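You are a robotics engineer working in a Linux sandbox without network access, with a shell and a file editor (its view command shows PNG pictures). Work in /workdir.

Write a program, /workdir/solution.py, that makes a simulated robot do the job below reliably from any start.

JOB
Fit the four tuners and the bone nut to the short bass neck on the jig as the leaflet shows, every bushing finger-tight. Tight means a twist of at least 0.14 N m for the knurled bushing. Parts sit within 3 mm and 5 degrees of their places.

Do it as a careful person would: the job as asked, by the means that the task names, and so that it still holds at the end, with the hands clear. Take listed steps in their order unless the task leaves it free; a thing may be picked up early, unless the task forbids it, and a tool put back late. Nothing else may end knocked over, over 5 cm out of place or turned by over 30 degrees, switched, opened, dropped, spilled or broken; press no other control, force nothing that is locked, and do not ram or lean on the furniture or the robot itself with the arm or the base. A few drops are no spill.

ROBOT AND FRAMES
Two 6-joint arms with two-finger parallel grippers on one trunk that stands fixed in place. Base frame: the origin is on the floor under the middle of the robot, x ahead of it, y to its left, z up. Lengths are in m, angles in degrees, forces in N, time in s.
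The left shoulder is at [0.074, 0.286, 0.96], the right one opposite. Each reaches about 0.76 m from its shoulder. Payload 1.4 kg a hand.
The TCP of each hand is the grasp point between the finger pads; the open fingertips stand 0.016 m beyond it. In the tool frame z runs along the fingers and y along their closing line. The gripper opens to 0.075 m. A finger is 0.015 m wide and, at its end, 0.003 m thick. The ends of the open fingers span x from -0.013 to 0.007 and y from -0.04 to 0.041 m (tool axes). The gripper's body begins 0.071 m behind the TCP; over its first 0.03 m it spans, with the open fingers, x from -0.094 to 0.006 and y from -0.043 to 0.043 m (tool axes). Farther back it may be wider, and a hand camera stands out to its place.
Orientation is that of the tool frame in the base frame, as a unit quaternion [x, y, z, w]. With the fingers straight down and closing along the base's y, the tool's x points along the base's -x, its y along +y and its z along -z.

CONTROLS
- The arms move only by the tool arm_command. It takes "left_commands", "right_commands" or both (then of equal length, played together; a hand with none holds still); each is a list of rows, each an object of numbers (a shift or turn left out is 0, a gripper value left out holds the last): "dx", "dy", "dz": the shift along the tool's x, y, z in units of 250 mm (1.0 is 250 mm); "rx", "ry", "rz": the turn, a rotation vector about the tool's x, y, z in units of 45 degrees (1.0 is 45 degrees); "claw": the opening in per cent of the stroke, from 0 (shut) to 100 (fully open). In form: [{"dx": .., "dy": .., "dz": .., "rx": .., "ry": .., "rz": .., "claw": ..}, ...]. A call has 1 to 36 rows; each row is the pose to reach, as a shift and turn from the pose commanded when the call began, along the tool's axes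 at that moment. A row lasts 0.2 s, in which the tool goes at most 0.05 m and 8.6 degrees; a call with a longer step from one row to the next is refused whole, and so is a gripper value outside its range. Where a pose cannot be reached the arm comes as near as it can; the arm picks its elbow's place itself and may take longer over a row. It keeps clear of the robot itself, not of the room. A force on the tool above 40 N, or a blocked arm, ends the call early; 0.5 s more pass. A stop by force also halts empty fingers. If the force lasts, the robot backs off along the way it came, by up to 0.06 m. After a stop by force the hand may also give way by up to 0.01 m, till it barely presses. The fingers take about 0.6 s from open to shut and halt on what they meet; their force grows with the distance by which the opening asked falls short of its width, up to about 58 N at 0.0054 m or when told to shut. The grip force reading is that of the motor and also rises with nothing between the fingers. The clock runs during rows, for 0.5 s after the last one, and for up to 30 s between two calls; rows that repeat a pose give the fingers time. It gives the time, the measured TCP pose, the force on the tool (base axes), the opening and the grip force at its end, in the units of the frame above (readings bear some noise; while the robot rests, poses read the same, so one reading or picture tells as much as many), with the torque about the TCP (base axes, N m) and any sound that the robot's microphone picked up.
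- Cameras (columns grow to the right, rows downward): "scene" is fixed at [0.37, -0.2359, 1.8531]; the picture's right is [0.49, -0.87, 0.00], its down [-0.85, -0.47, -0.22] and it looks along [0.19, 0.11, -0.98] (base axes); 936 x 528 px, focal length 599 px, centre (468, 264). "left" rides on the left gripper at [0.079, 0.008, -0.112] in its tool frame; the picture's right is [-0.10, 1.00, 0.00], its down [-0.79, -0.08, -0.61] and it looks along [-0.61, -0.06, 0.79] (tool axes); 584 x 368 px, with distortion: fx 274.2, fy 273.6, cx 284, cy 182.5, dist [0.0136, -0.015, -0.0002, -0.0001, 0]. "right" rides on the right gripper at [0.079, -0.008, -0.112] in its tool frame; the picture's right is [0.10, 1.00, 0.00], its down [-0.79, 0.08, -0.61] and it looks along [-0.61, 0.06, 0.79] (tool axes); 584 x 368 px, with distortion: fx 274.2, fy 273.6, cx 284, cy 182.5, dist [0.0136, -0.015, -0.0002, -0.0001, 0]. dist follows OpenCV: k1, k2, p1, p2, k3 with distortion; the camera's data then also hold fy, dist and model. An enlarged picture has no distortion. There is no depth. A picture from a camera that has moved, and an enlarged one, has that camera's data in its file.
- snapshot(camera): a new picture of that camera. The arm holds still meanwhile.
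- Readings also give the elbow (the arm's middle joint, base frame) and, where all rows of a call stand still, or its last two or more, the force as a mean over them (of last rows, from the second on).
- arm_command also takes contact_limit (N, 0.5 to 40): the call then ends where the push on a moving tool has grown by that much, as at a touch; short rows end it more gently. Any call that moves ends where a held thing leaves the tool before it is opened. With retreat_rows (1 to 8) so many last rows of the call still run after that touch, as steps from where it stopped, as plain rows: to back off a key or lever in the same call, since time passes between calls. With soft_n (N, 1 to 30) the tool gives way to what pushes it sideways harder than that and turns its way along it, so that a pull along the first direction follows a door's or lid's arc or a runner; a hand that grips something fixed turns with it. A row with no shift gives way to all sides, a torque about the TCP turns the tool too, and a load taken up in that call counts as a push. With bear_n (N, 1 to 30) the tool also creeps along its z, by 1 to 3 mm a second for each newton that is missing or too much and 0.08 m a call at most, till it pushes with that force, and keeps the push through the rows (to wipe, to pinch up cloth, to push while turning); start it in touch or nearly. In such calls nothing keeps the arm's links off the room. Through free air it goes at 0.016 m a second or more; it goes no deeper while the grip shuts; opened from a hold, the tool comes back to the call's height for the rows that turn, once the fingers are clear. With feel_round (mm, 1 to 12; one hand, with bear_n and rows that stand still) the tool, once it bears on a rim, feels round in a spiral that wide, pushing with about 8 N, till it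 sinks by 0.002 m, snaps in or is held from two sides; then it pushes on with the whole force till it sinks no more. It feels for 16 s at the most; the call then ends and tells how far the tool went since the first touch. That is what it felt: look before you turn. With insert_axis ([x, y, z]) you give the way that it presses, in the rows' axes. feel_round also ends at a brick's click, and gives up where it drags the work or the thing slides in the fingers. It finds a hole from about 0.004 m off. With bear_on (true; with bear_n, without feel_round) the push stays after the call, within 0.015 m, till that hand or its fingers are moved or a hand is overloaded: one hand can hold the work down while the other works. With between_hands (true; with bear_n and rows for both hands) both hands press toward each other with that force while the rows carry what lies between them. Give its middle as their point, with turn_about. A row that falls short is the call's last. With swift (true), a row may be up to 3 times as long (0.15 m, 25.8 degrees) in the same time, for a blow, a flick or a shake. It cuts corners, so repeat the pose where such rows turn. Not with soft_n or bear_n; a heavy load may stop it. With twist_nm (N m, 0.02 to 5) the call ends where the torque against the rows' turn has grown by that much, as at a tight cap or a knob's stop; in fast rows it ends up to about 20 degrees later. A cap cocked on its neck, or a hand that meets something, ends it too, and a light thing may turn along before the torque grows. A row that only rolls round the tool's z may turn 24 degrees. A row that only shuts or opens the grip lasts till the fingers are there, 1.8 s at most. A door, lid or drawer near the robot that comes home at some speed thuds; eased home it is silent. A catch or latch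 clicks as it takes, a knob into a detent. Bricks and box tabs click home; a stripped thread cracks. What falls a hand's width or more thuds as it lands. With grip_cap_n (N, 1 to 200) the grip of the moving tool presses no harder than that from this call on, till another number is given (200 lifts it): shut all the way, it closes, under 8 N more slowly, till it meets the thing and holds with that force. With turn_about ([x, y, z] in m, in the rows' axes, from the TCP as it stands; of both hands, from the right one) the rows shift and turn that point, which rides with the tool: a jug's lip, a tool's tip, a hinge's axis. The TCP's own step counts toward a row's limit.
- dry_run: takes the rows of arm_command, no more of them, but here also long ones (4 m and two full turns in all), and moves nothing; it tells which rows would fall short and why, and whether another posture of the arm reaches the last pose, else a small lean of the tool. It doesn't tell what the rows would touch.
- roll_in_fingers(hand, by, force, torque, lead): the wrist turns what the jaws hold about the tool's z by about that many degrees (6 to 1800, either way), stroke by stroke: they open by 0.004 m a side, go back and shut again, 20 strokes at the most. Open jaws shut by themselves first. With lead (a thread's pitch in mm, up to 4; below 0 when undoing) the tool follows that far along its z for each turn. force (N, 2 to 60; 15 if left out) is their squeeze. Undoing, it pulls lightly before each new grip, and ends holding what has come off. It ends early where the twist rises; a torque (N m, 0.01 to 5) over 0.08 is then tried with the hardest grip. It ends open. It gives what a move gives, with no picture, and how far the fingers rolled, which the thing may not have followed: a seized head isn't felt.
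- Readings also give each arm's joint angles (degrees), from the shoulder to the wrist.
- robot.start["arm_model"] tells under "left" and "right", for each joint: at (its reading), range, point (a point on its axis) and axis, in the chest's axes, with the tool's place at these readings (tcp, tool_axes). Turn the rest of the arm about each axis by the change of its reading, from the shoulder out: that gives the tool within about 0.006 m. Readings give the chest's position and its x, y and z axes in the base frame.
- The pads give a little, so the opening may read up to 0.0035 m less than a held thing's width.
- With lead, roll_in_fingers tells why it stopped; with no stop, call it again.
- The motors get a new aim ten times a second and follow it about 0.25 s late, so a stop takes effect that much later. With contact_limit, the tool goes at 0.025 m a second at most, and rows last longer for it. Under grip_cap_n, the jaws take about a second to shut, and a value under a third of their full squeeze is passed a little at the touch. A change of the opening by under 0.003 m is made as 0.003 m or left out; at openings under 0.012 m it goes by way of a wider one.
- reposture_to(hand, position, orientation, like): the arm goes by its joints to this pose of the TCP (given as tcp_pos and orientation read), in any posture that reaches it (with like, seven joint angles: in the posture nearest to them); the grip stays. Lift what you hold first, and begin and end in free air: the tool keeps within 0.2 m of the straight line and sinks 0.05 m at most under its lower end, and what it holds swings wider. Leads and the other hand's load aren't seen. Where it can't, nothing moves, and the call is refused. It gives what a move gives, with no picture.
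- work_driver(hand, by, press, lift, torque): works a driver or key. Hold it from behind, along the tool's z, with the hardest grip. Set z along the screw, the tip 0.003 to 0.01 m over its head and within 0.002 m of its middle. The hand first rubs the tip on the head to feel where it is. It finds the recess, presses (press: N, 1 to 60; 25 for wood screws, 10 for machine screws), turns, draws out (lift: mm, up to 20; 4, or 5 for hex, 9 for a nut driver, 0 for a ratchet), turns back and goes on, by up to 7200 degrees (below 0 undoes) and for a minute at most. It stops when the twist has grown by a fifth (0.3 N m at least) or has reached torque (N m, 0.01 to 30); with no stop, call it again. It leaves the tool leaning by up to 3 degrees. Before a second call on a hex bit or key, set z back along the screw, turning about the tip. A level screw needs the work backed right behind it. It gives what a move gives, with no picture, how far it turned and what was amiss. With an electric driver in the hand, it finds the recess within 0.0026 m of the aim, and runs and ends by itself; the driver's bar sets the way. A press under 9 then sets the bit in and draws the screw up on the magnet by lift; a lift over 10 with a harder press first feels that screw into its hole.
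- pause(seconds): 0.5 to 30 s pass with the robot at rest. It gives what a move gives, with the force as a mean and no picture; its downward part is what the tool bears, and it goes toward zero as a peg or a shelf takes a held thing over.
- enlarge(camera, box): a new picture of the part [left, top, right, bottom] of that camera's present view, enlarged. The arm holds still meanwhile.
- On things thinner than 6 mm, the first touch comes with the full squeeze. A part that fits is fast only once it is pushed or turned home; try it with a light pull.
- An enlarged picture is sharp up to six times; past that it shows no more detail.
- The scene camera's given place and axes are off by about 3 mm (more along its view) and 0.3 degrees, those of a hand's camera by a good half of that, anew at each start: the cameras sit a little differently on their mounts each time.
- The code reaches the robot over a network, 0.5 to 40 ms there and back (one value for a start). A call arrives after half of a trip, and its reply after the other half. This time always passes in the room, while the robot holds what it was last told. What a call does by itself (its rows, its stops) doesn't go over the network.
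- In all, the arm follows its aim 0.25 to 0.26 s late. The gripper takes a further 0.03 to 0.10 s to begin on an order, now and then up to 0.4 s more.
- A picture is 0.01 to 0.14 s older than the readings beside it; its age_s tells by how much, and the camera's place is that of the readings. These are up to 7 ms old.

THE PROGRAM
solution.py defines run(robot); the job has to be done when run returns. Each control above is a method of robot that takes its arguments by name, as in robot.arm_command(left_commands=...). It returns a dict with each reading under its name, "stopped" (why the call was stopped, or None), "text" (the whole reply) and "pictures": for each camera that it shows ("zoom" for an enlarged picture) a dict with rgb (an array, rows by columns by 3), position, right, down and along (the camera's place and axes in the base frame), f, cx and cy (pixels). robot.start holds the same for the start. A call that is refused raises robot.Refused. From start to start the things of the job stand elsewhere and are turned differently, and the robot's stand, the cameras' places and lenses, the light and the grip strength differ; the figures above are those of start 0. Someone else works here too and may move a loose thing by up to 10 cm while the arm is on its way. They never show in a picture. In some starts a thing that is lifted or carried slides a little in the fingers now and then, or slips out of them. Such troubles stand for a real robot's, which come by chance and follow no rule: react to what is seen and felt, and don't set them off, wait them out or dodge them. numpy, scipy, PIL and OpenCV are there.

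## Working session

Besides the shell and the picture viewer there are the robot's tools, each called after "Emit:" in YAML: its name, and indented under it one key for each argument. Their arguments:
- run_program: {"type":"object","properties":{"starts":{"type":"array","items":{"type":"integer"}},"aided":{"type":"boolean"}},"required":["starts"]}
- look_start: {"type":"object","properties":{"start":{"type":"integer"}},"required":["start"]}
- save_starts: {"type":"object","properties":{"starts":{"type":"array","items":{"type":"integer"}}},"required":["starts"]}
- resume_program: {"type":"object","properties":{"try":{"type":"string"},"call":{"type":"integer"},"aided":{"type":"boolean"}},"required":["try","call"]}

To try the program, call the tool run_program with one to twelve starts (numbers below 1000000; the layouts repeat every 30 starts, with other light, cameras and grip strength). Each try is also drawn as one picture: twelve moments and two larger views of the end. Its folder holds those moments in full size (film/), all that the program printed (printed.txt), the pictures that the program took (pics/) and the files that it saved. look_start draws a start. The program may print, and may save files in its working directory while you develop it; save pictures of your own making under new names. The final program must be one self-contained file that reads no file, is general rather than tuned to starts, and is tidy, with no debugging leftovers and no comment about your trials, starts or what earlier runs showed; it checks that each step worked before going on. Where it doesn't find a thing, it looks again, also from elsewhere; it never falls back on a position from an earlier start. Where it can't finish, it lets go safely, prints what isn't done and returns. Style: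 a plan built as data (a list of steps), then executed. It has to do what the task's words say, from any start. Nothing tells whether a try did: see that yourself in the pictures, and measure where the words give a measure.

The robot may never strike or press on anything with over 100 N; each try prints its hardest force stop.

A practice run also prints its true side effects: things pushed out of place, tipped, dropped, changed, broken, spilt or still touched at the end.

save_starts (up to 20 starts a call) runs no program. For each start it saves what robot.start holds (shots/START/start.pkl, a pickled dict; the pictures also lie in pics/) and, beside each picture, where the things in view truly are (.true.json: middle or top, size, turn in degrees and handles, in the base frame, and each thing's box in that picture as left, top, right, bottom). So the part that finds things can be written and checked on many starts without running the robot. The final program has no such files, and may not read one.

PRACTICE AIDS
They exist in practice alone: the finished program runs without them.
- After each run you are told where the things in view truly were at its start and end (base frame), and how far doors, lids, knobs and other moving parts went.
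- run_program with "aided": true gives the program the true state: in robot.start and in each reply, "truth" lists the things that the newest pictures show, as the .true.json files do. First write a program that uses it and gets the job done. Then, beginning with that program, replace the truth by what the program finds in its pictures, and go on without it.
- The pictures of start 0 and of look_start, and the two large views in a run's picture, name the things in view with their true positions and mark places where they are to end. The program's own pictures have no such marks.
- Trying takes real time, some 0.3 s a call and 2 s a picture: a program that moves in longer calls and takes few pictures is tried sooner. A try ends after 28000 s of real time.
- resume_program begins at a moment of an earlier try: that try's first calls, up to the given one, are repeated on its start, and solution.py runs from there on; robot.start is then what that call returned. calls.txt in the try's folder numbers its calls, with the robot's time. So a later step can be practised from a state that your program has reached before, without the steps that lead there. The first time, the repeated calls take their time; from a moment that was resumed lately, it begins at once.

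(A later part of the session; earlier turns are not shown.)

Emit:
run_program:
  starts: [292,294,300,303,306,309,312,315,316,318]

```text
start 292: the program ran to its end; ended at 2093 s after 858 calls; force stops 0; side effects: none; picture: runs/053_start292/film.png
truly, at the start (base frame, m): short bass neck middle [0.556, 0.138, 0.754], turned 90.0 degrees; bone nut middle [0.492, -0.191, 0.745], turned -92.0 degrees; bass tuner middle [0.432, 0.414, 0.766], turned 97.0 degrees; washer middle [0.449, 0.117, 0.756], turned -89.0 degrees; bass tuner middle [0.471, 0.527, 0.766], turned -92.0 degrees; washer middle [0.45, 0.069, 0.756], turned -89.0 degrees; bass tuner middle [0.426, 0.339, 0.766], turned -152.0 degrees; washer middle [0.45, 0.021, 0.756], turned -89.0 degrees; bass tuner middle [0.425, 0.226, 0.766], turned -160.0 degrees; washer middle [0.451, -0.027, 0.756], turned -89.0 degrees; knurled bushing middle [0.464, -0.252, 0.744], turned -52.0 degrees; knurled bushing middle [0.573, -0.223, 0.744], turned 27.0 degrees; knurled bushing middle [0.371, 0.119, 0.744], turned -4.0 degrees; knurled bushing middle [0.397, -0.202, 0.744], turned 69.0 degrees; valve middle [0.518, -0.445, 0.793], turned -90.0 degrees; valve holder middle [0.518, -0.445, 0.751], turned -90.0 degrees
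truly, at the end (base frame, m): short bass neck middle [0.643, 0.152, 0.779], turned -90.0 degrees; bone nut middle [0.647, 0.235, 0.793], turned -90.0 degrees; bass tuner middle [0.68, 0.414, 0.784], turned -92.0 degrees; washer middle [0.66, 0.415, 0.787], turned -33.0 degrees; bass tuner middle [0.68, 0.279, 0.784], turned -92.0 degrees; washer middle [0.66, 0.37, 0.787], turned -61.0 degrees; bass tuner middle [0.68, 0.369, 0.784], turned -92.0 degrees; washer middle [0.66, 0.325, 0.787], turned -42.0 degrees; bass tuner middle [0.68, 0.324, 0.784], turned -92.0 degrees; washer middle [0.66, 0.28, 0.787], turned -49.0 degrees; knurled bushing middle [0.66, 0.28, 0.792], turned -68.0 degrees; knurled bushing middle [0.66, 0.37, 0.792], turned 13.0 degrees; knurled bushing middle [0.66, 0.415, 0.792], turned -34.0 degrees; knurled bushing middle [0.66, 0.325, 0.792], turned 58.0 degrees
The job is done.

start 294: the program ran to its end; ended at 2143 s after 917 calls; force stops 0; side effects: none; picture: runs/053_start294/film.png
truly, at the start (base frame, m): short bass neck middle [0.58, 0.047, 0.755], turned -93.0 degrees; bone nut middle [0.408, -0.055, 0.745], turned 0.0 degrees; bass tuner middle [0.481, 0.379, 0.766], turned -88.0 degrees; washer middle [0.483, -0.01, 0.756], turned -90.0 degrees; bass tuner middle [0.442, 0.3, 0.766], turned -119.0 degrees; washer middle [0.483, -0.058, 0.756], turned -90.0 degrees; bass tuner middle [0.464, 0.19, 0.766], turned 101.0 degrees; washer middle [0.483, -0.106, 0.756], turned -90.0 degrees; bass tuner middle [0.486, 0.11, 0.766], turned -21.0 degrees; washer middle [0.483, -0.154, 0.756], turned -90.0 degrees; knurled bushing middle [0.542, -0.454, 0.744], turned 11.0 degrees; knurled bushing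 middle [0.507, -0.29, 0.744], turned -72.0 degrees; knurled bushing middle [0.428, -0.156, 0.744], turned 166.0 degrees; knurled bushing middle [0.48, -0.403, 0.744], turned -75.0 degrees; washer rest middle [0.483, -0.11, 0.747], turned -90.0 degrees
truly, at the end (base frame, m): short bass neck middle [0.693, 0.002, 0.779], turned -90.0 degrees; bone nut middle [0.697, 0.085, 0.793], turned 90.0 degrees; bass tuner middle [0.73, 0.129, 0.784], turned -92.0 degrees; washer middle [0.71, 0.265, 0.787], turned -168.0 degrees; bass tuner middle [0.73, 0.175, 0.784], turned -90.0 degrees; washer middle [0.71, 0.22, 0.787], turned 9.0 degrees; bass tuner middle [0.73, 0.265, 0.784], turned -91.0 degrees; washer middle [0.71, 0.175, 0.787], turned 126.0 degrees; bass tuner middle [0.73, 0.22, 0.784], turned -91.0 degrees; washer middle [0.71, 0.13, 0.787], turned 118.0 degrees; knurled bushing middle [0.71, 0.13, 0.792], turned -7.0 degrees; knurled bushing middle [0.71, 0.22, 0.792], turned -101.0 degrees; knurled bushing middle [0.71, 0.265, 0.792], turned 131.0 degrees; knurled bushing middle [0.71, 0.175, 0.792], turned -91.0 degrees
The job is done.

start 300: the program ran to its end; ended at 1554 s after 444 calls; force stops 0; side effects: new tuner on the floor; picture: runs/053_start300/film.png
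truly, at the start (base frame, m): short bass neck middle [0.579, -0.139, 0.755], turned -90.0 degrees; bone nut middle [0.526, -0.572, 0.745], turned -102.0 degrees; bass tuner middle [0.454, 0.005, 0.766], turned 114.0 degrees; washer middle [0.49, -0.126, 0.756], turned -88.0 degrees; bass tuner middle [0.495, 0.109, 0.766], turned -177.0 degrees; washer middle [0.492, -0.174, 0.756], turned -88.0 degrees; bass tuner middle [0.509, 0.226, 0.766], turned 55.0 degrees; washer middle [0.494, -0.222, 0.756], turned -88.0 degrees; bass tuner middle [0.422, -0.12, 0.766], turned 171.0 degrees; washer middle [0.496, -0.27, 0.756], turned -88.0 degrees; knurled bushing middle [0.61, -0.56, 0.744], turned -7.0 degrees; knurled bushing middle [0.426, -0.438, 0.744], turned -102.0 degrees; knurled bushing middle [0.515, -0.404, 0.744], turned 174.0 degrees; knurled bushing middle [0.585, -0.491, 0.744], turned -39.0 degrees; washer rest middle [0.494, -0.226, 0.747], turned -88.0 degrees
truly, at the end (base frame, m): short bass neck middle [0.579, -0.139, 0.755], turned -90.0 degrees; bone nut middle [0.526, -0.572, 0.745], turned -102.0 degrees; washer middle [0.49, -0.126, 0.756], turned -88.0 degrees; bass tuner middle [0.73, 0.12, 0.784], turned -90.0 degrees; washer middle [0.492, -0.174, 0.756], turned -88.0 degrees; bass tuner middle [0.73, 0.165, 0.784], turned -91.0 degrees; washer middle [0.494, -0.222, 0.756], turned -88.0 degrees; bass tuner middle [0.73, 0.075, 0.784], turned -89.0 degrees; washer middle [0.496, -0.27, 0.756], turned -88.0 degrees; knurled bushing middle [0.61, -0.56, 0.744], turned -7.0 degrees; knurled bushing middle [0.426, -0.438, 0.744], turned -102.0 degrees; knurled bushing middle [0.515, -0.404, 0.744], turned 174.0 degrees; knurled bushing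 middle [0.585, -0.491, 0.744], turned -39.0 degrees
tuner 3 in its pocket: the left arm was stopped: stopped in row 5 (left hand): the held thing left the tool; the commanded pose is now the measured one
tuner 3 in its pocket: the tuner is not where it was
tuner 4 in its pocket: the tuner is not where it was
tuner 4 in its pocket: no loose tuner is to be seen
tuner 4 in its pocket: no loose tuner is to be seen
tuner 4 in its pocket: no loose tuner is to be seen
tuner 4 in its pocket: the tuner is not where it was
tuner 4 in its pocket: the tuner is not where it was
tuner 4 in its pocket: the tuner is not where it was
tuner 4 in its pocket: no loose tuner is to be seen
Not done: tuner 4 in its pocket; the neck over the posts; the neck in line; washer 1 on its post; washer 2 on its post; washer 3 on its post; washer 4 on its post; bushing 1 on its post; bushing 1 tight; bushing 2 on its post; bushing 2 tight; bushing 3 on its post; bushing 3 tight; bushing 4 on its post; bushing 4 tight; the nut in its slot; the neck still in line

start 303: the program ran to its end; ended at 2327 s after 1135 calls; force stops 0; side effects: none; picture: runs/053_start303/film.png
truly, at the start (base frame, m): short bass neck middle [0.486, 0.145, 0.755], turned -89.0 degrees; bone nut middle [0.534, -0.233, 0.745], turned -115.0 degrees; bass tuner middle [0.45, 0.533, 0.766], turned -88.0 degrees; washer middle [0.396, 0.119, 0.756], turned -91.0 degrees; bass tuner middle [0.379, 0.414, 0.766], turned -98.0 degrees; washer middle [0.395, 0.071, 0.756], turned -91.0 degrees; bass tuner middle [0.357, 0.351, 0.766], turned -81.0 degrees; washer middle [0.395, 0.023, 0.756], turned -91.0 degrees; bass tuner middle [0.38, 0.229, 0.766], turned -90.0 degrees; washer middle [0.394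, -0.025, 0.756], turned -91.0 degrees; knurled bushing middle [0.327, -0.041, 0.744], turned 102.0 degrees; knurled bushing middle [0.354, -0.174, 0.744], turned -150.0 degrees; knurled bushing middle [0.416, -0.195, 0.744], turned -103.0 degrees; knurled bushing middle [0.541, -0.297, 0.744], turned -40.0 degrees; washer rest middle [0.395, 0.019, 0.747], turned -91.0 degrees
truly, at the end (base frame, m): short bass neck middle [0.593, 0.151, 0.779], turned -90.0 degrees; bone nut middle [0.534, -0.233, 0.745], turned -115.0 degrees; bass tuner middle [0.63, 0.414, 0.784], turned -91.0 degrees; washer middle [0.61, 0.414, 0.787], turned -17.0 degrees; bass tuner middle [0.63, 0.369, 0.784], turned -92.0 degrees; washer middle [0.61, 0.37, 0.787], turned -167.0 degrees; bass tuner middle [0.63, 0.28, 0.784], turned -90.0 degrees; washer middle [0.61, 0.325, 0.787], turned 9.0 degrees; bass tuner middle [0.63, 0.324, 0.784], turned -92.0 degrees; washer middle [0.61, 0.28, 0.787], turned -87.0 degrees; knurled bushing middle [0.61, 0.415, 0.792], turned 74.0 degrees; knurled bushing middle [0.61, 0.325, 0.792], turned 175.0 degrees; knurled bushing middle [0.61, 0.37, 0.792], turned -116.0 degrees; knurled bushing middle [0.541, -0.293, 0.75], turned -124.0 degrees
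the neck over the posts: the left arm was stopped: stopped in row 9 (left hand): the held thing left the tool; the commanded pose is now the measured one
the neck over the posts: the left arm was stopped: stopped in row 7 (left hand): the held thing left the tool; the commanded pose is now the measured one
bushing 1 on its post: the bushing is not where it was
bushing 4 on its post: the hand does not get to the bushing
bushing 4 on its post: the hand does not get to the bushing
bushing 4 on its post: the hand does not get to the bushing
bushing 4 on its post: no loose bushing is to be seen
bushing 4 on its post: no loose bushing is to be seen
bushing 4 on its post: no loose bushing is to be seen
bushing 4 on its post: no loose bushing is to be seen
bushing 4 on its post: no loose bushing is to be seen
Not done: bushing 4 on its post; bushing 4 tight; the nut in its slot; the neck still in line

start 306: the program ran to its end; ended at 2531 s after 1084 calls; force stops 1, the hardest at 40 N; side effects: none; picture: runs/053_start306/film.png
truly, at the start (base frame, m): short bass neck middle [0.592, 0.145, 0.755], turned -93.0 degrees; bone nut middle [0.454, -0.192, 0.745], turned -130.0 degrees; bass tuner middle [0.479, 0.485, 0.766], turned 66.0 degrees; washer middle [0.5, 0.064, 0.756], turned -92.0 degrees; bass tuner middle [0.473, 0.155, 0.766], turned 86.0 degrees; washer middle [0.499, 0.016, 0.756], turned -92.0 degrees; bass tuner middle [0.467, 0.328, 0.766], turned 11.0 degrees; washer middle [0.497, -0.032, 0.756], turned -92.0 degrees; bass tuner middle [0.475, 0.23, 0.766], turned 72.0 degrees; washer middle [0.496, -0.08, 0.756], turned -92.0 degrees; knurled bushing middle [0.643, -0.269, 0.744], turned 72.0 degrees; knurled bushing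 middle [0.502, -0.205, 0.744], turned -109.0 degrees; knurled bushing middle [0.51, -0.27, 0.744], turned -140.0 degrees; knurled bushing middle [0.552, -0.234, 0.744], turned 179.0 degrees; valve middle [0.568, -0.495, 0.793], turned -90.0 degrees; washer rest middle [0.497, -0.036, 0.747], turned -92.0 degrees
truly, at the end (base frame, m): short bass neck middle [0.694, 0.101, 0.779], turned -90.0 degrees; bone nut middle [0.699, 0.185, 0.793], turned -91.0 degrees; bass tuner middle [0.73, 0.364, 0.784], turned -92.0 degrees; bass tuner middle [0.73, 0.229, 0.784], turned -92.0 degrees; washer middle [0.71, 0.32, 0.787], turned 180.0 degrees; bass tuner middle [0.73, 0.274, 0.784], turned -92.0 degrees; washer middle [0.71, 0.274, 0.787], turned 83.0 degrees; bass tuner middle [0.73, 0.32, 0.784], turned -92.0 degrees; washer middle [0.71, 0.229, 0.787], turned 149.0 degrees; knurled bushing middle [0.71, 0.275, 0.792], turned 50.0 degrees; knurled bushing middle [0.71, 0.365, 0.792], turned -122.0 degrees; knurled bushing middle [0.71, 0.23, 0.792], turned -145.0 degrees; knurled bushing middle [0.71, 0.32, 0.792], turned 167.0 degrees
bushing 4 tight: the left arm was stopped: stopped in row 5 (left hand): the force on the tool passed its limit at 40 N (the readings are from after the stop); the commanded pose is now the measured one
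the nut in its slot: the nut does not sit in its place
The job is done.

start 309: the program ran to its end; ended at 2306 s after 1028 calls; force stops 0; side effects: none; picture: runs/053_start309/film.png
truly, at the start (base frame, m): short bass neck middle [0.588, 0.002, 0.755], turned -90.0 degrees; bone nut middle [0.524, -0.106, 0.745], turned -13.0 degrees; bass tuner middle [0.48, 0.217, 0.766], turned 96.0 degrees; washer middle [0.483, -0.01, 0.756], turned -90.0 degrees; bass tuner middle [0.488, 0.343, 0.766], turned 116.0 degrees; washer middle [0.483, -0.058, 0.756], turned -90.0 degrees; bass tuner middle [0.489, 0.16, 0.766], turned -76.0 degrees; washer middle [0.483, -0.106, 0.756], turned -90.0 degrees; bass tuner middle [0.49, 0.054, 0.766], turned -105.0 degrees; washer middle [0.483, -0.154, 0.756], turned -90.0 degrees; knurled bushing middle [0.538, -0.474, 0.744], turned 174.0 degrees; knurled bushing middle [0.564, -0.333, 0.744], turned 167.0 degrees; knurled bushing middle [0.429, -0.234, 0.744], turned -103.0 degrees; knurled bushing middle [0.517, -0.333, 0.744], turned -31.0 degrees; washer rest middle [0.483, -0.11, 0.747], turned -90.0 degrees
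truly, at the end (base frame, m): short bass neck middle [0.693, 0.001, 0.779], turned -90.0 degrees; bone nut middle [0.697, 0.085, 0.793], turned 90.0 degrees; bass tuner middle [0.73, 0.264, 0.784], turned -92.0 degrees; washer middle [0.71, 0.265, 0.787], turned 28.0 degrees; bass tuner middle [0.73, 0.219, 0.784], turned -92.0 degrees; washer middle [0.71, 0.22, 0.787], turned -51.0 degrees; bass tuner middle [0.73, 0.129, 0.784], turned -92.0 degrees; washer middle [0.71, 0.175, 0.787], turned -72.0 degrees; bass tuner middle [0.73, 0.174, 0.784], turned -91.0 degrees; washer middle [0.709, 0.13, 0.787], turned -42.0 degrees; knurled bushing middle [0.71, 0.13, 0.792], turned 152.0 degrees; knurled bushing middle [0.71, 0.22, 0.792], turned -180.0 degrees; knurled bushing middle [0.71, 0.265, 0.792], turned -113.0 degrees; knurled bushing middle [0.71, 0.175, 0.792], turned -40.0 degrees
tuner 3 in its pocket: the tuner is not where it was
The job is done.

start 312: the program ran to its end; ended at 1070 s after 562 calls; force stops 0; side effects: none; picture: runs/053_start312/film.png
truly, at the start (base frame, m): short bass neck middle [0.589, 0.145, 0.755], turned -88.0 degrees; bone nut middle [0.514, -0.293, 0.745], turned -123.0 degrees; bass tuner middle [0.549, 0.526, 0.766], turned -157.0 degrees; washer middle [0.474, 0.149, 0.756], turned -94.0 degrees; bass tuner middle [0.428, 0.339, 0.766], turned -168.0 degrees; washer middle [0.471, 0.101, 0.756], turned -94.0 degrees; bass tuner middle [0.495, 0.392, 0.766], turned -7.0 degrees; washer middle [0.467, 0.053, 0.756], turned -94.0 degrees; bass tuner middle [0.493, 0.231, 0.766], turned 171.0 degrees; washer middle [0.464, 0.005, 0.756], turned -94.0 degrees; knurled bushing middle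 [0.546, -0.216, 0.744], turned 134.0 degrees; knurled bushing middle [0.475, -0.178, 0.744], turned 27.0 degrees; knurled bushing middle [0.494, -0.118, 0.744], turned 111.0 degrees; knurled bushing middle [0.691, -0.194, 0.744], turned -137.0 degrees; valve middle [0.568, -0.445, 0.793], turned -90.0 degrees; washer rest middle [0.467, 0.049, 0.747], turned -94.0 degrees
truly, at the end (base frame, m): short bass neck middle [0.692, 0.151, 0.779], turned -90.0 degrees; bone nut middle [0.514, -0.293, 0.745], turned -123.0 degrees; bass tuner middle [0.73, 0.414, 0.784], turned -90.0 degrees; bass tuner middle [0.73, 0.28, 0.784], turned -90.0 degrees; washer middle [0.71, 0.37, 0.787], turned -33.0 degrees; bass tuner middle [0.73, 0.37, 0.784], turned -90.0 degrees; washer middle [0.71, 0.325, 0.787], turned -49.0 degrees; bass tuner middle [0.73, 0.325, 0.784], turned -90.0 degrees; washer middle [0.71, 0.28, 0.787], turned -52.0 degrees; knurled bushing middle [0.546, -0.216, 0.744], turned 134.0 degrees; knurled bushing middle [0.475, -0.178, 0.744], turned 27.0 degrees; knurled bushing middle [0.71, 0.415, 0.792], turned 88.0 degrees; knurled bushing middle [0.691, -0.194, 0.744], turned -137.0 degrees; tuner leaflet middle [0.933, 0.224, 0.873], turned -82.0 degrees; care box middle [0.608, 0.895, 0.757], turned -90.0 degrees
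tuner 1 in its pocket: the tuner is not where it was
bushing 1 tight: the left camera does not show what it should
bushing 1 tight: the left camera does not show what it should
bushing 1 tight: the left camera does not show what it should
bushing 1 tight: the left arm was stopped: stopped in row 7 (left hand): the arm was blocked (hand on something outside); the commanded pose is now the measured one
bushing 1 tight: the left arm was stopped: stopped in row 7 (left hand): the arm was blocked (hand on something outside); the commanded pose is now the measured one
bushing 1 tight: the left arm was stopped: stopped in row 22 (left hand): the arm was blocked (hand on something outside); the commanded pose is now the measured one
bushing 1 tight: the left arm was stopped: stopped in row 1 (left hand): the arm was blocked (hand on something outside); the commanded pose is now the measured one
bushing 1 tight: the left arm was stopped: stopped in row 1 (left hand): the arm was blocked (hand on something outside); the commanded pose is now the measured one
Not done: bushing 1 tight; bushing 2 on its post; bushing 2 tight; bushing 3 on its post; bushing 3 tight; bushing 4 on its post; bushing 4 tight; the nut in its slot; the neck still in line

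start 315: the program ran to its end; ended at 2173 s after 959 calls; force stops 0; side effects: none; picture: runs/053_start315/film.png
truly, at the start (base frame, m): short bass neck middle [0.586, 0.246, 0.755], turned -93.0 degrees; bone nut middle [0.56, -0.112, 0.745], turned 157.0 degrees; bass tuner middle [0.461, 0.454, 0.766], turned -77.0 degrees; washer middle [0.498, 0.138, 0.756], turned -94.0 degrees; bass tuner middle [0.472, 0.366, 0.766], turned -136.0 degrees; washer middle [0.494, 0.09, 0.756], turned -94.0 degrees; bass tuner middle [0.5, 0.544, 0.766], turned -1.0 degrees; washer middle [0.491, 0.043, 0.756], turned -94.0 degrees; bass tuner middle [0.475, 0.225, 0.766], turned 174.0 degrees; washer middle [0.487, -0.005, 0.756], turned -94.0 degrees; knurled bushing middle [0.467, -0.173, 0.744], turned 61.0 degrees; knurled bushing middle [0.535, -0.264, 0.744], turned -51.0 degrees; knurled bushing middle [0.454, -0.233, 0.744], turned 7.0 degrees; knurled bushing middle [0.549, -0.164, 0.744], turned -110.0 degrees; valve middle [0.568, -0.445, 0.793], turned -90.0 degrees; washer rest middle [0.49, 0.039, 0.747], turned -94.0 degrees
truly, at the end (base frame, m): short bass neck middle [0.694, 0.151, 0.779], turned -90.0 degrees; bone nut middle [0.697, 0.235, 0.793], turned 89.0 degrees; bass tuner middle [0.73, 0.279, 0.784], turned -92.0 degrees; washer middle [0.71, 0.415, 0.787], turned -44.0 degrees; bass tuner middle [0.73, 0.369, 0.784], turned -91.0 degrees; washer middle [0.711, 0.37, 0.787], turned -52.0 degrees; bass tuner middle [0.73, 0.414, 0.784], turned -92.0 degrees; washer middle [0.71, 0.325, 0.787], turned -37.0 degrees; bass tuner middle [0.73, 0.324, 0.784], turned -92.0 degrees; washer middle [0.71, 0.28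, 0.787], turned 99.0 degrees; knurled bushing middle [0.71, 0.37, 0.792], turned 56.0 degrees; knurled bushing middle [0.71, 0.28, 0.792], turned -73.0 degrees; knurled bushing middle [0.71, 0.325, 0.792], turned 16.0 degrees; knurled bushing middle [0.71, 0.415, 0.792], turned -85.0 degrees
The job is done.

start 316: the program ran to its end; ended at 1876 s after 790 calls; force stops 0; side effects: none; picture: runs/053_start316/film.png
truly, at the start (base frame, m): short bass neck middle [0.485, 0.21, 0.755], turned -91.0 degrees; bone nut middle [0.39, -0.137, 0.745], turned -83.0 degrees; bass tuner middle [0.391, 0.48, 0.766], turned -81.0 degrees; washer middle [0.347, 0.214, 0.756], turned -90.0 degrees; bass tuner middle [0.383, 0.428, 0.766], turned -94.0 degrees; washer middle [0.347, 0.166, 0.756], turned -90.0 degrees; bass tuner middle [0.389, 0.576, 0.766], turned 101.0 degrees; washer middle [0.346, 0.118, 0.756], turned -90.0 degrees; bass tuner middle [0.356, 0.346, 0.766], turned 20.0 degrees; washer middle [0.346, 0.07, 0.756], turned -90.0 degrees; knurled bushing middle [0.376, -0.227, 0.744], turned 30.0 degrees; knurled bushing middle [0.399, -0.077, 0.744], turned 130.0 degrees; knurled bushing middle [0.528, -0.19, 0.744], turned -3.0 degrees; knurled bushing middle [0.493, -0.139, 0.744], turned 62.0 degrees; valve middle [0.468, -0.395, 0.793], turned -90.0 degrees; valve holder middle [0.468, -0.395, 0.751], turned -90.0 degrees
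truly, at the end (base frame, m): short bass neck middle [0.593, 0.202, 0.779], turned -90.0 degrees; bone nut middle [0.599, 0.285, 0.793], turned -90.0 degrees; bass tuner middle [0.63, 0.42, 0.784], turned -91.0 degrees; washer middle [0.611, 0.465, 0.787], turned -45.0 degrees; bass tuner middle [0.63, 0.329, 0.784], turned -92.0 degrees; washer middle [0.611, 0.42, 0.787], turned -59.0 degrees; bass tuner middle [0.63, 0.465, 0.784], turned -90.0 degrees; washer middle [0.611, 0.375, 0.787], turned -10.0 degrees; bass tuner middle [0.63, 0.374, 0.784], turned -92.0 degrees; washer middle [0.61, 0.33, 0.787], turned -32.0 degrees; knurled bushing middle [0.61, 0.33, 0.792], turned 12.0 degrees; knurled bushing middle [0.61, 0.465, 0.792], turned 108.0 degrees; knurled bushing middle [0.61, 0.375, 0.792], turned -17.0 degrees; knurled bushing middle [0.61, 0.42, 0.792], turned 52.0 degrees
washer 4 on its post: the left arm was stopped: stopped in row 4 (left hand): the held thing left the tool; the commanded pose is now the measured one
The job is done.

start 318: the program ran to its end; ended at 2329 s after 907 calls; force stops 0; side effects: none; picture: runs/053_start318/film.png
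truly, at the start (base frame, m): short bass neck middle [0.59, 0.067, 0.755], turned -93.0 degrees; bone nut middle [0.683, -0.324, 0.745], turned 129.0 degrees; bass tuner middle [0.598, 0.403, 0.766], turned -105.0 degrees; washer middle [0.492, 0.018, 0.756], turned -95.0 degrees; bass tuner middle [0.458, 0.328, 0.766], turned 25.0 degrees; washer middle [0.488, -0.029, 0.756], turned -95.0 degrees; bass tuner middle [0.484, 0.224, 0.766], turned -103.0 degrees; washer middle [0.483, -0.077, 0.756], turned -95.0 degrees; bass tuner middle [0.468, 0.146, 0.766], turned -11.0 degrees; washer middle [0.479, -0.125, 0.756], turned -95.0 degrees; knurled bushing middle [0.418, -0.173, 0.744], turned 93.0 degrees; knurled bushing middle [0.517, -0.399, 0.744], turned -76.0 degrees; knurled bushing middle [0.447, -0.295, 0.744], turned -24.0 degrees; knurled bushing middle [0.547, -0.318, 0.744], turned -155.0 degrees; washer rest middle [0.483, -0.081, 0.747], turned -95.0 degrees
truly, at the end (base frame, m): short bass neck middle [0.693, 0.051, 0.779], turned -90.0 degrees; bone nut middle [0.699, 0.134, 0.793], turned 90.0 degrees; bass tuner middle [0.73, 0.314, 0.784], turned -91.0 degrees; washer middle [0.71, 0.314, 0.787], turned 16.0 degrees; bass tuner middle [0.73, 0.269, 0.784], turned -92.0 degrees; washer middle [0.71, 0.269, 0.787], turned -1.0 degrees; bass tuner middle [0.73, 0.224, 0.784], turned -92.0 degrees; washer middle [0.71, 0.225, 0.787], turned -16.0 degrees; bass tuner middle [0.73, 0.179, 0.784], turned -92.0 degrees; washer middle [0.71, 0.18, 0.787], turned -172.0 degrees; knurled bushing middle [0.71, 0.315, 0.792], turned 75.0 degrees; knurled bushing middle [0.71, 0.18, 0.792], turned 5.0 degrees; knurled bushing middle [0.71, 0.225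, 0.792], turned 38.0 degrees; knurled bushing middle [0.71, 0.27, 0.792], turned -55.0 degrees
bushing 2 on its post: the fingers missed the bushing
The job is done.
```

```bash
cd /workdir; nproc; ls runs/053_start312 runs/053_start312/film; ls runs/053_start312/pics | wc -l; tail -n 60 runs/053_start312/calls.txt | cut -c1-220
```

```text
2
runs/053_start312:
calls.txt
film
film.png
pics
printed.txt
solution.py

runs/053_start312/film:
00_0s.png
01_40s.png
02_106s.png
03_140s.png
04_196s.png
05_250s.png
06_355s.png
07_445s.png
08_615s.png
09_761s.png
10_1002s.png
11_1070s.png
410
503 950.3 s arm_command
504 950.3 s snapshot
505 952.2 s arm_command
506 954.0 s arm_command
507 955.3 s arm_command
508 957.5 s arm_command
509 965.3 s arm_command
510 973.0 s arm_command
511 978.5 s arm_command
512 980.0 s arm_command
513 982.1 s arm_command
514 983.6 s arm_command
515 984.3 s reposture_to
516 990.7 s arm_command
517 990.7 s enlarge
518 990.7 s enlarge
519 990.8 s enlarge
520 990.8 s enlarge
521 990.8 s enlarge
522 990.8 s enlarge
523 990.8 s enlarge
524 990.9 s enlarge
525 990.9 s enlarge
526 1001.5 s arm_command
527 1001.5 s snapshot
528 1003.7 s arm_command
529 1006.0 s arm_command
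530 1006.0 s snapshot
531 1011.1 s arm_command
532 1012.6 s arm_command
533 1014.1 s arm_command
534 1014.9 s reposture_to
535 1017.3 s arm_command
536 1019.4 s arm_command
537 1021.1 s arm_command
538 1023.0 s arm_command
539 1023.0 s snapshot
540 1024.8 s arm_command
541 1026.3 s arm_command
542 1028.6 s arm_command
543 1028.6 s snapshot
544 1032.0 s arm_command
545 1032.0 s snapshot
546 1033.4 s arm_command
547 1034.5 s arm_command
548 1037.0 s arm_command
549 1038.4 s arm_command
550 1038.4 s snapshot
551 1040.4 s arm_command
552 1042.1 s arm_command
553 1043.4 s arm_command
554 1045.8 s arm_command
555 1054.4 s arm_command
556 1062.1 s arm_command
557 1066.8 s arm_command
558 1067.5 s arm_command
559 1068.2 s arm_command
560 1068.8 s arm_command
561 1069.5 s arm_command
562 1070.1 s arm_command
```

View /workdir/runs/053_start312/film.png

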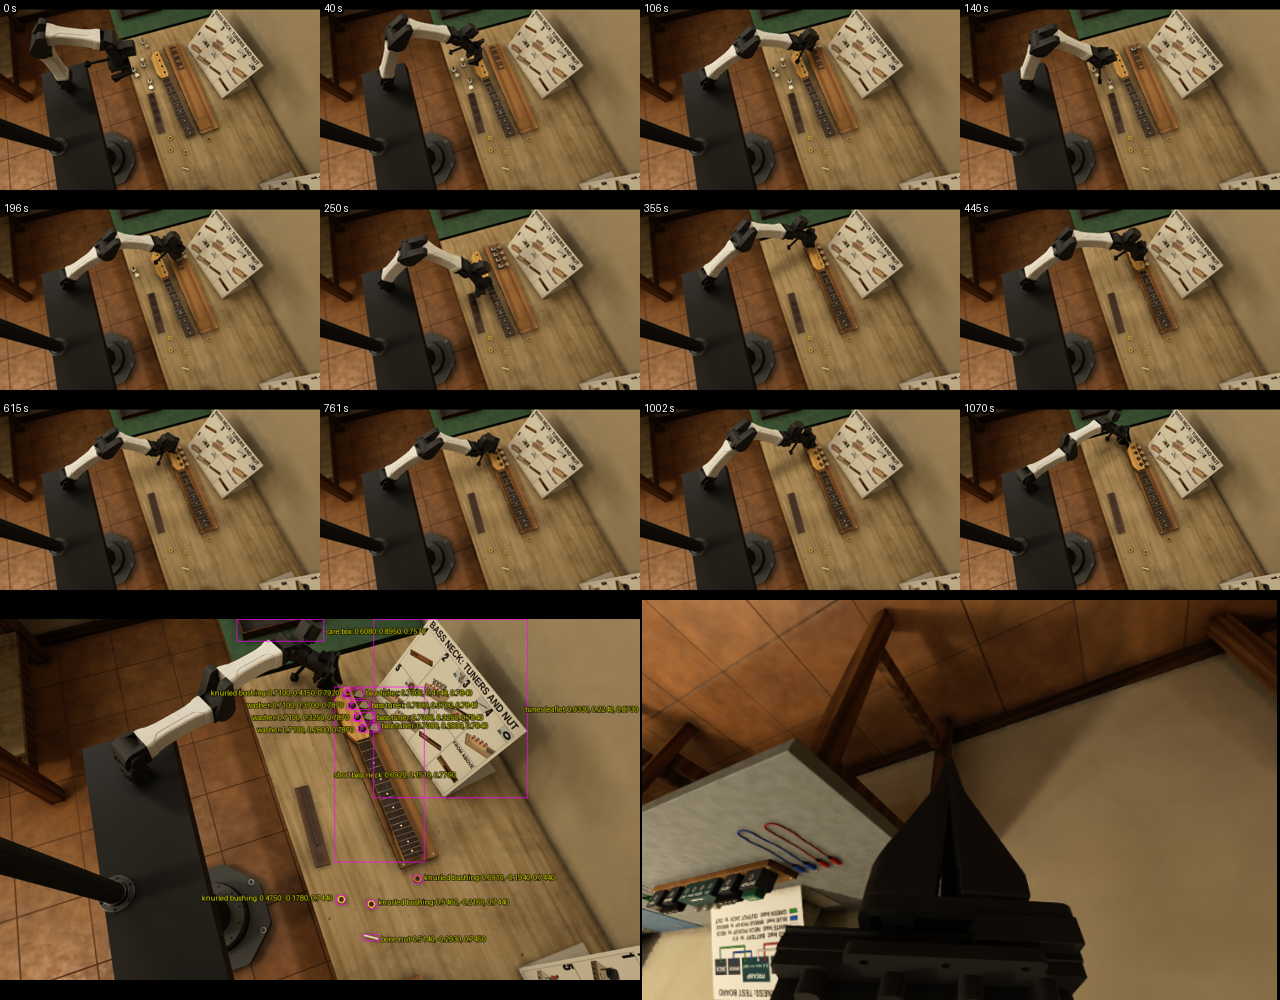

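```bash
cd /workdir; cat src/70_rings.py
```

```text
# ---------------------------------------------------------------- washers, bushings and the nut

KNURL = HOLDS["bushing"][0]

# The twist that counts as tight, and the most that the joints' friction adds to its reading (N m).
TIGHT, FRICTION = 0.14, 0.1


def thread_on(cell, kind, index, lift):
    """Takes a ring, lowers it over a post to that far above its seat and lets it go."""
    goal = shift(z=lift) @ seat(cell, kind, index)
    arm, leg = fetch(cell, kind, goal)
    tips, threads = (BENCH + height * MM - goal[2, 3] for height in (TIPS, THREADS))
    insert(cell, arm, leg, tips, 0.006, spread(0.9, 3.5, 2.5, 4))
    arm.rise(-over_goal(arm, leg) - 0.002)
    if not has_sunk(cell, arm, leg, threads + 0.004):
        raise Setback(f"the {kind} does not go down its post")
    leave_fitted(cell, leg, index, 0.03)


def fit_washer(cell, index):
    thread_on(cell, "washer", index, 0.005)


def fit_bushing(cell, index):
    thread_on(cell, "bushing", index, 0)


def sweep(cell, arm, bushing, home):
    """The lean and the headings of the widest clockwise swing round a bushing; it has to begin at ease."""
    costs = np.roll(Planner(cell, bushing).costs(arm, home, KNURL, KNURL.release), len(YAWS) // 2, 0)
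    swings = [(0, 0, 0, 0)]
    for (lean, *_), column in zip(KNURL.grips, costs.T):
        for free, run in itertools.groupby(zip(YAWS[::-1] - 180, column[::-1]), lambda entry: entry[1] < 3.5):
            run = np.array(list(itertools.dropwhile(lambda entry: entry[1] > 2.7, run)))
            if free and len(run):
                swings.append((len(run) - run[:, 1].mean(), lean, run[0, 0], run[-1, 0]))
    return max(swings)


class Spanner:
    """Turns a bushing stroke by stroke, with the leaning hand swinging round the post."""

    def __init__(self, cell, index):
        self.cell, self.bushing, self.trim = cell, cell.fitted["bushing", index], np.zeros(3)
        self.home = seat(cell, "washer", index) @ shift(z=WASHER_THICK * MM)
        swings = {arm: sweep(cell, arm, self.bushing, self.home) for arm in cell.arms}
        self.arm = max(swings, key=swings.get)
        _, lean, first, last = swings[self.arm]
        self.angle = first - last
        if self.angle < 30:
            raise Setback("no arm has room to turn the bushing")
        # The more the hand leans, the less its pads reach past the knurl, so the further forward they go.
        yaws = np.linspace(first, last, int(self.angle / 7.2) + 2)
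        self.grips = [pinch(yaw, lean, KNURL.corners[0], (45 - lean) / 7) for yaw in yaws]
        self.prod = pinch((first + last) / 2, min(lean, 48), 0)

    @property
    def height(self):
        """How high the bushing stands over the washer."""
        return self.bushing.place[2] - self.home[2, 3]

    def look(self):
        anchors = [thing for thing in self.cell.fitted.values() if thing is not self.bushing]
        view = self.cell.look(self.arm, anchors)
        others = anchors + hand_parts(self.arm.pose(), self.arm.width) + [GROUND]
        guesses = [Thing("bushing", shift(z=z) @ self.home) for z in np.arange(0, 0.0075, MM)]
        fits = {guess: Fit([view], [guess], others, guess.place, spread(0.6, 2, 0.3, 0), (3, 1.5)) for guess in guesses}
        best = max(fits, key=lambda guess: fits[guess].quality)
        if fits[best].quality > 0.35:
            self.bushing.pose = shift(z=best.moved(fits[best].move).place[2] - self.home[2, 3]) @ self.home

    def swing(self, grips, trim=(0, 0, 0), **options):
        self.arm.follow([self.arm.solve(shift(*trim) @ self.bushing.pose @ grip) for grip in grips], **options)

    def straddle(self):
        """Lowers the open fingers round the bushing, in the middle of the swing."""
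        arm, grip = self.arm, self.grips[len(self.grips) // 2]
        self.cell.take_turn(arm)
        self.cell.travel(arm, arm.lifted(arm.solve(self.bushing.pose @ grip), 0.028), width=KNURL.release * MM)
        self.look()
        arm.settle(shift(z=0.028) @ self.bushing.pose @ grip, spread(2.5, 10, 2, 3))
        arm.rise(apply(self.bushing.pose @ grip, PAD)[2] + 0.002 - apply(arm.pose(), PAD)[2])

    def lift_off(self):
        self.arm.fingers(KNURL.release * MM)
        self.arm.rise(0.028)
        self.arm.find_aim()

    def swing_back(self):
        """Opens and goes back to the first grip; each miss there trims the swings that follow."""
        turns = [np.linalg.norm(gap(self.bushing.pose @ grip, self.arm.pose())[3:]) for grip in self.grips]
        grips = self.grips[max(np.argmin(turns) - 1, 0)::-1]
        for _ in range(5):
            self.swing(grips, self.trim, width=KNURL.release * MM, wait=2)
            self.look()
            miss = self.arm.miss(self.bushing.pose @ self.grips[0], PAD)[0][:3]
            near = np.abs(miss).max() < 0.003
            self.trim = np.clip(self.trim + (0.4 if near else 0.8) * miss, -0.01, 0.01)
            if near:
                return
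            grips = self.grips[1:3] + self.grips[3::-1]
        raise Setback("the fingers do not get round the bushing")

    def level_neck(self):
        """Presses the head's near side down; a bushing that springs from the fingers can leave it raised."""
        spot = self.cell.jig.pose @ shift(-30 * MM, -1.5 * PITCH * MM, FACE * MM)
        self.cell.travel(self.arm, self.arm.lifted(self.arm.solve(spot @ self.prod), 0.02))
        self.arm.press(0.02, 0.035)
        self.arm.rise(0.03)

    def stroke(self, force, length=None):
        """Swings clockwise with that grip; tells the twist felt at the end, or None if the fingers came off."""
        arm, hard = self.arm, force > KNURL.force
        self.swing_back()
        if hard:
            arm.settle(self.bushing.pose @ self.grips[0], spread(1.1, 0.9, 3, 4), tries=5)
        with contextlib.suppress(Halt):
            self.swing(self.grips[1:length], (0, 0, -MM * hard), width=(KNURL.width - 7) * MM, wait=3, grip_cap_n=force)
            if -2.5 < arm.width / MM - KNURL.width < 0.7:
                return arm.moment[2] + np.cross(arm.pose()[:3, 3] - self.bushing.place, arm.force)[2]
        self.lift_off()
        self.level_neck()
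        self.straddle()
        return None

    def is_tight(self):
        """Short strokes with the hardest grip, till the bushing has twice borne the twist or runs freely."""
        twists = []
        for length in (5, 4, 3) * 3:
            twists.append(self.stroke(200, length) or TIGHT)
            if sum(twist > TIGHT + FRICTION for twist in twists) == 2:
                return True
            if max(twists) < 1.25 * FRICTION:
                break
        return False


def tighten(cell, index):
    """Runs a bushing down with long, light strokes and makes it tight with short, hard ones."""
    spanner, tight = Spanner(cell, index), False
    spanner.straddle()
    for _ in range(6 + int(3000 / spanner.angle)):
        free = spanner.stroke(KNURL.force) is not None
        spanner.bushing.pose = shift(z=-min(spanner.angle / 360 * MM, max(spanner.height, 0))) @ spanner.bushing.pose
        tight = (spanner.height < 0.3 * MM or not free) and spanner.is_tight()
        if tight:
            break
    spanner.lift_off()
    spanner.look()
    if not tight or spanner.height > 1.2 * MM:
        raise Setback("the bushing is not tight on its washer")


def fit_nut(cell, index):
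    depth, tolerance = (FRETBOARD - SLOT_FLOOR) * MM, np.array([1.0 * MM, 0.4 * MM, 3.5 * MM, 2 * DEG, 2 * DEG, DEG])
    arm, leg = fetch(cell, "nut", seat(cell, "nut", index))
    insert(cell, arm, leg, depth, depth, tolerance, NUT_GROPING)
    leave_fitted(cell, leg, index, 0.02)
```

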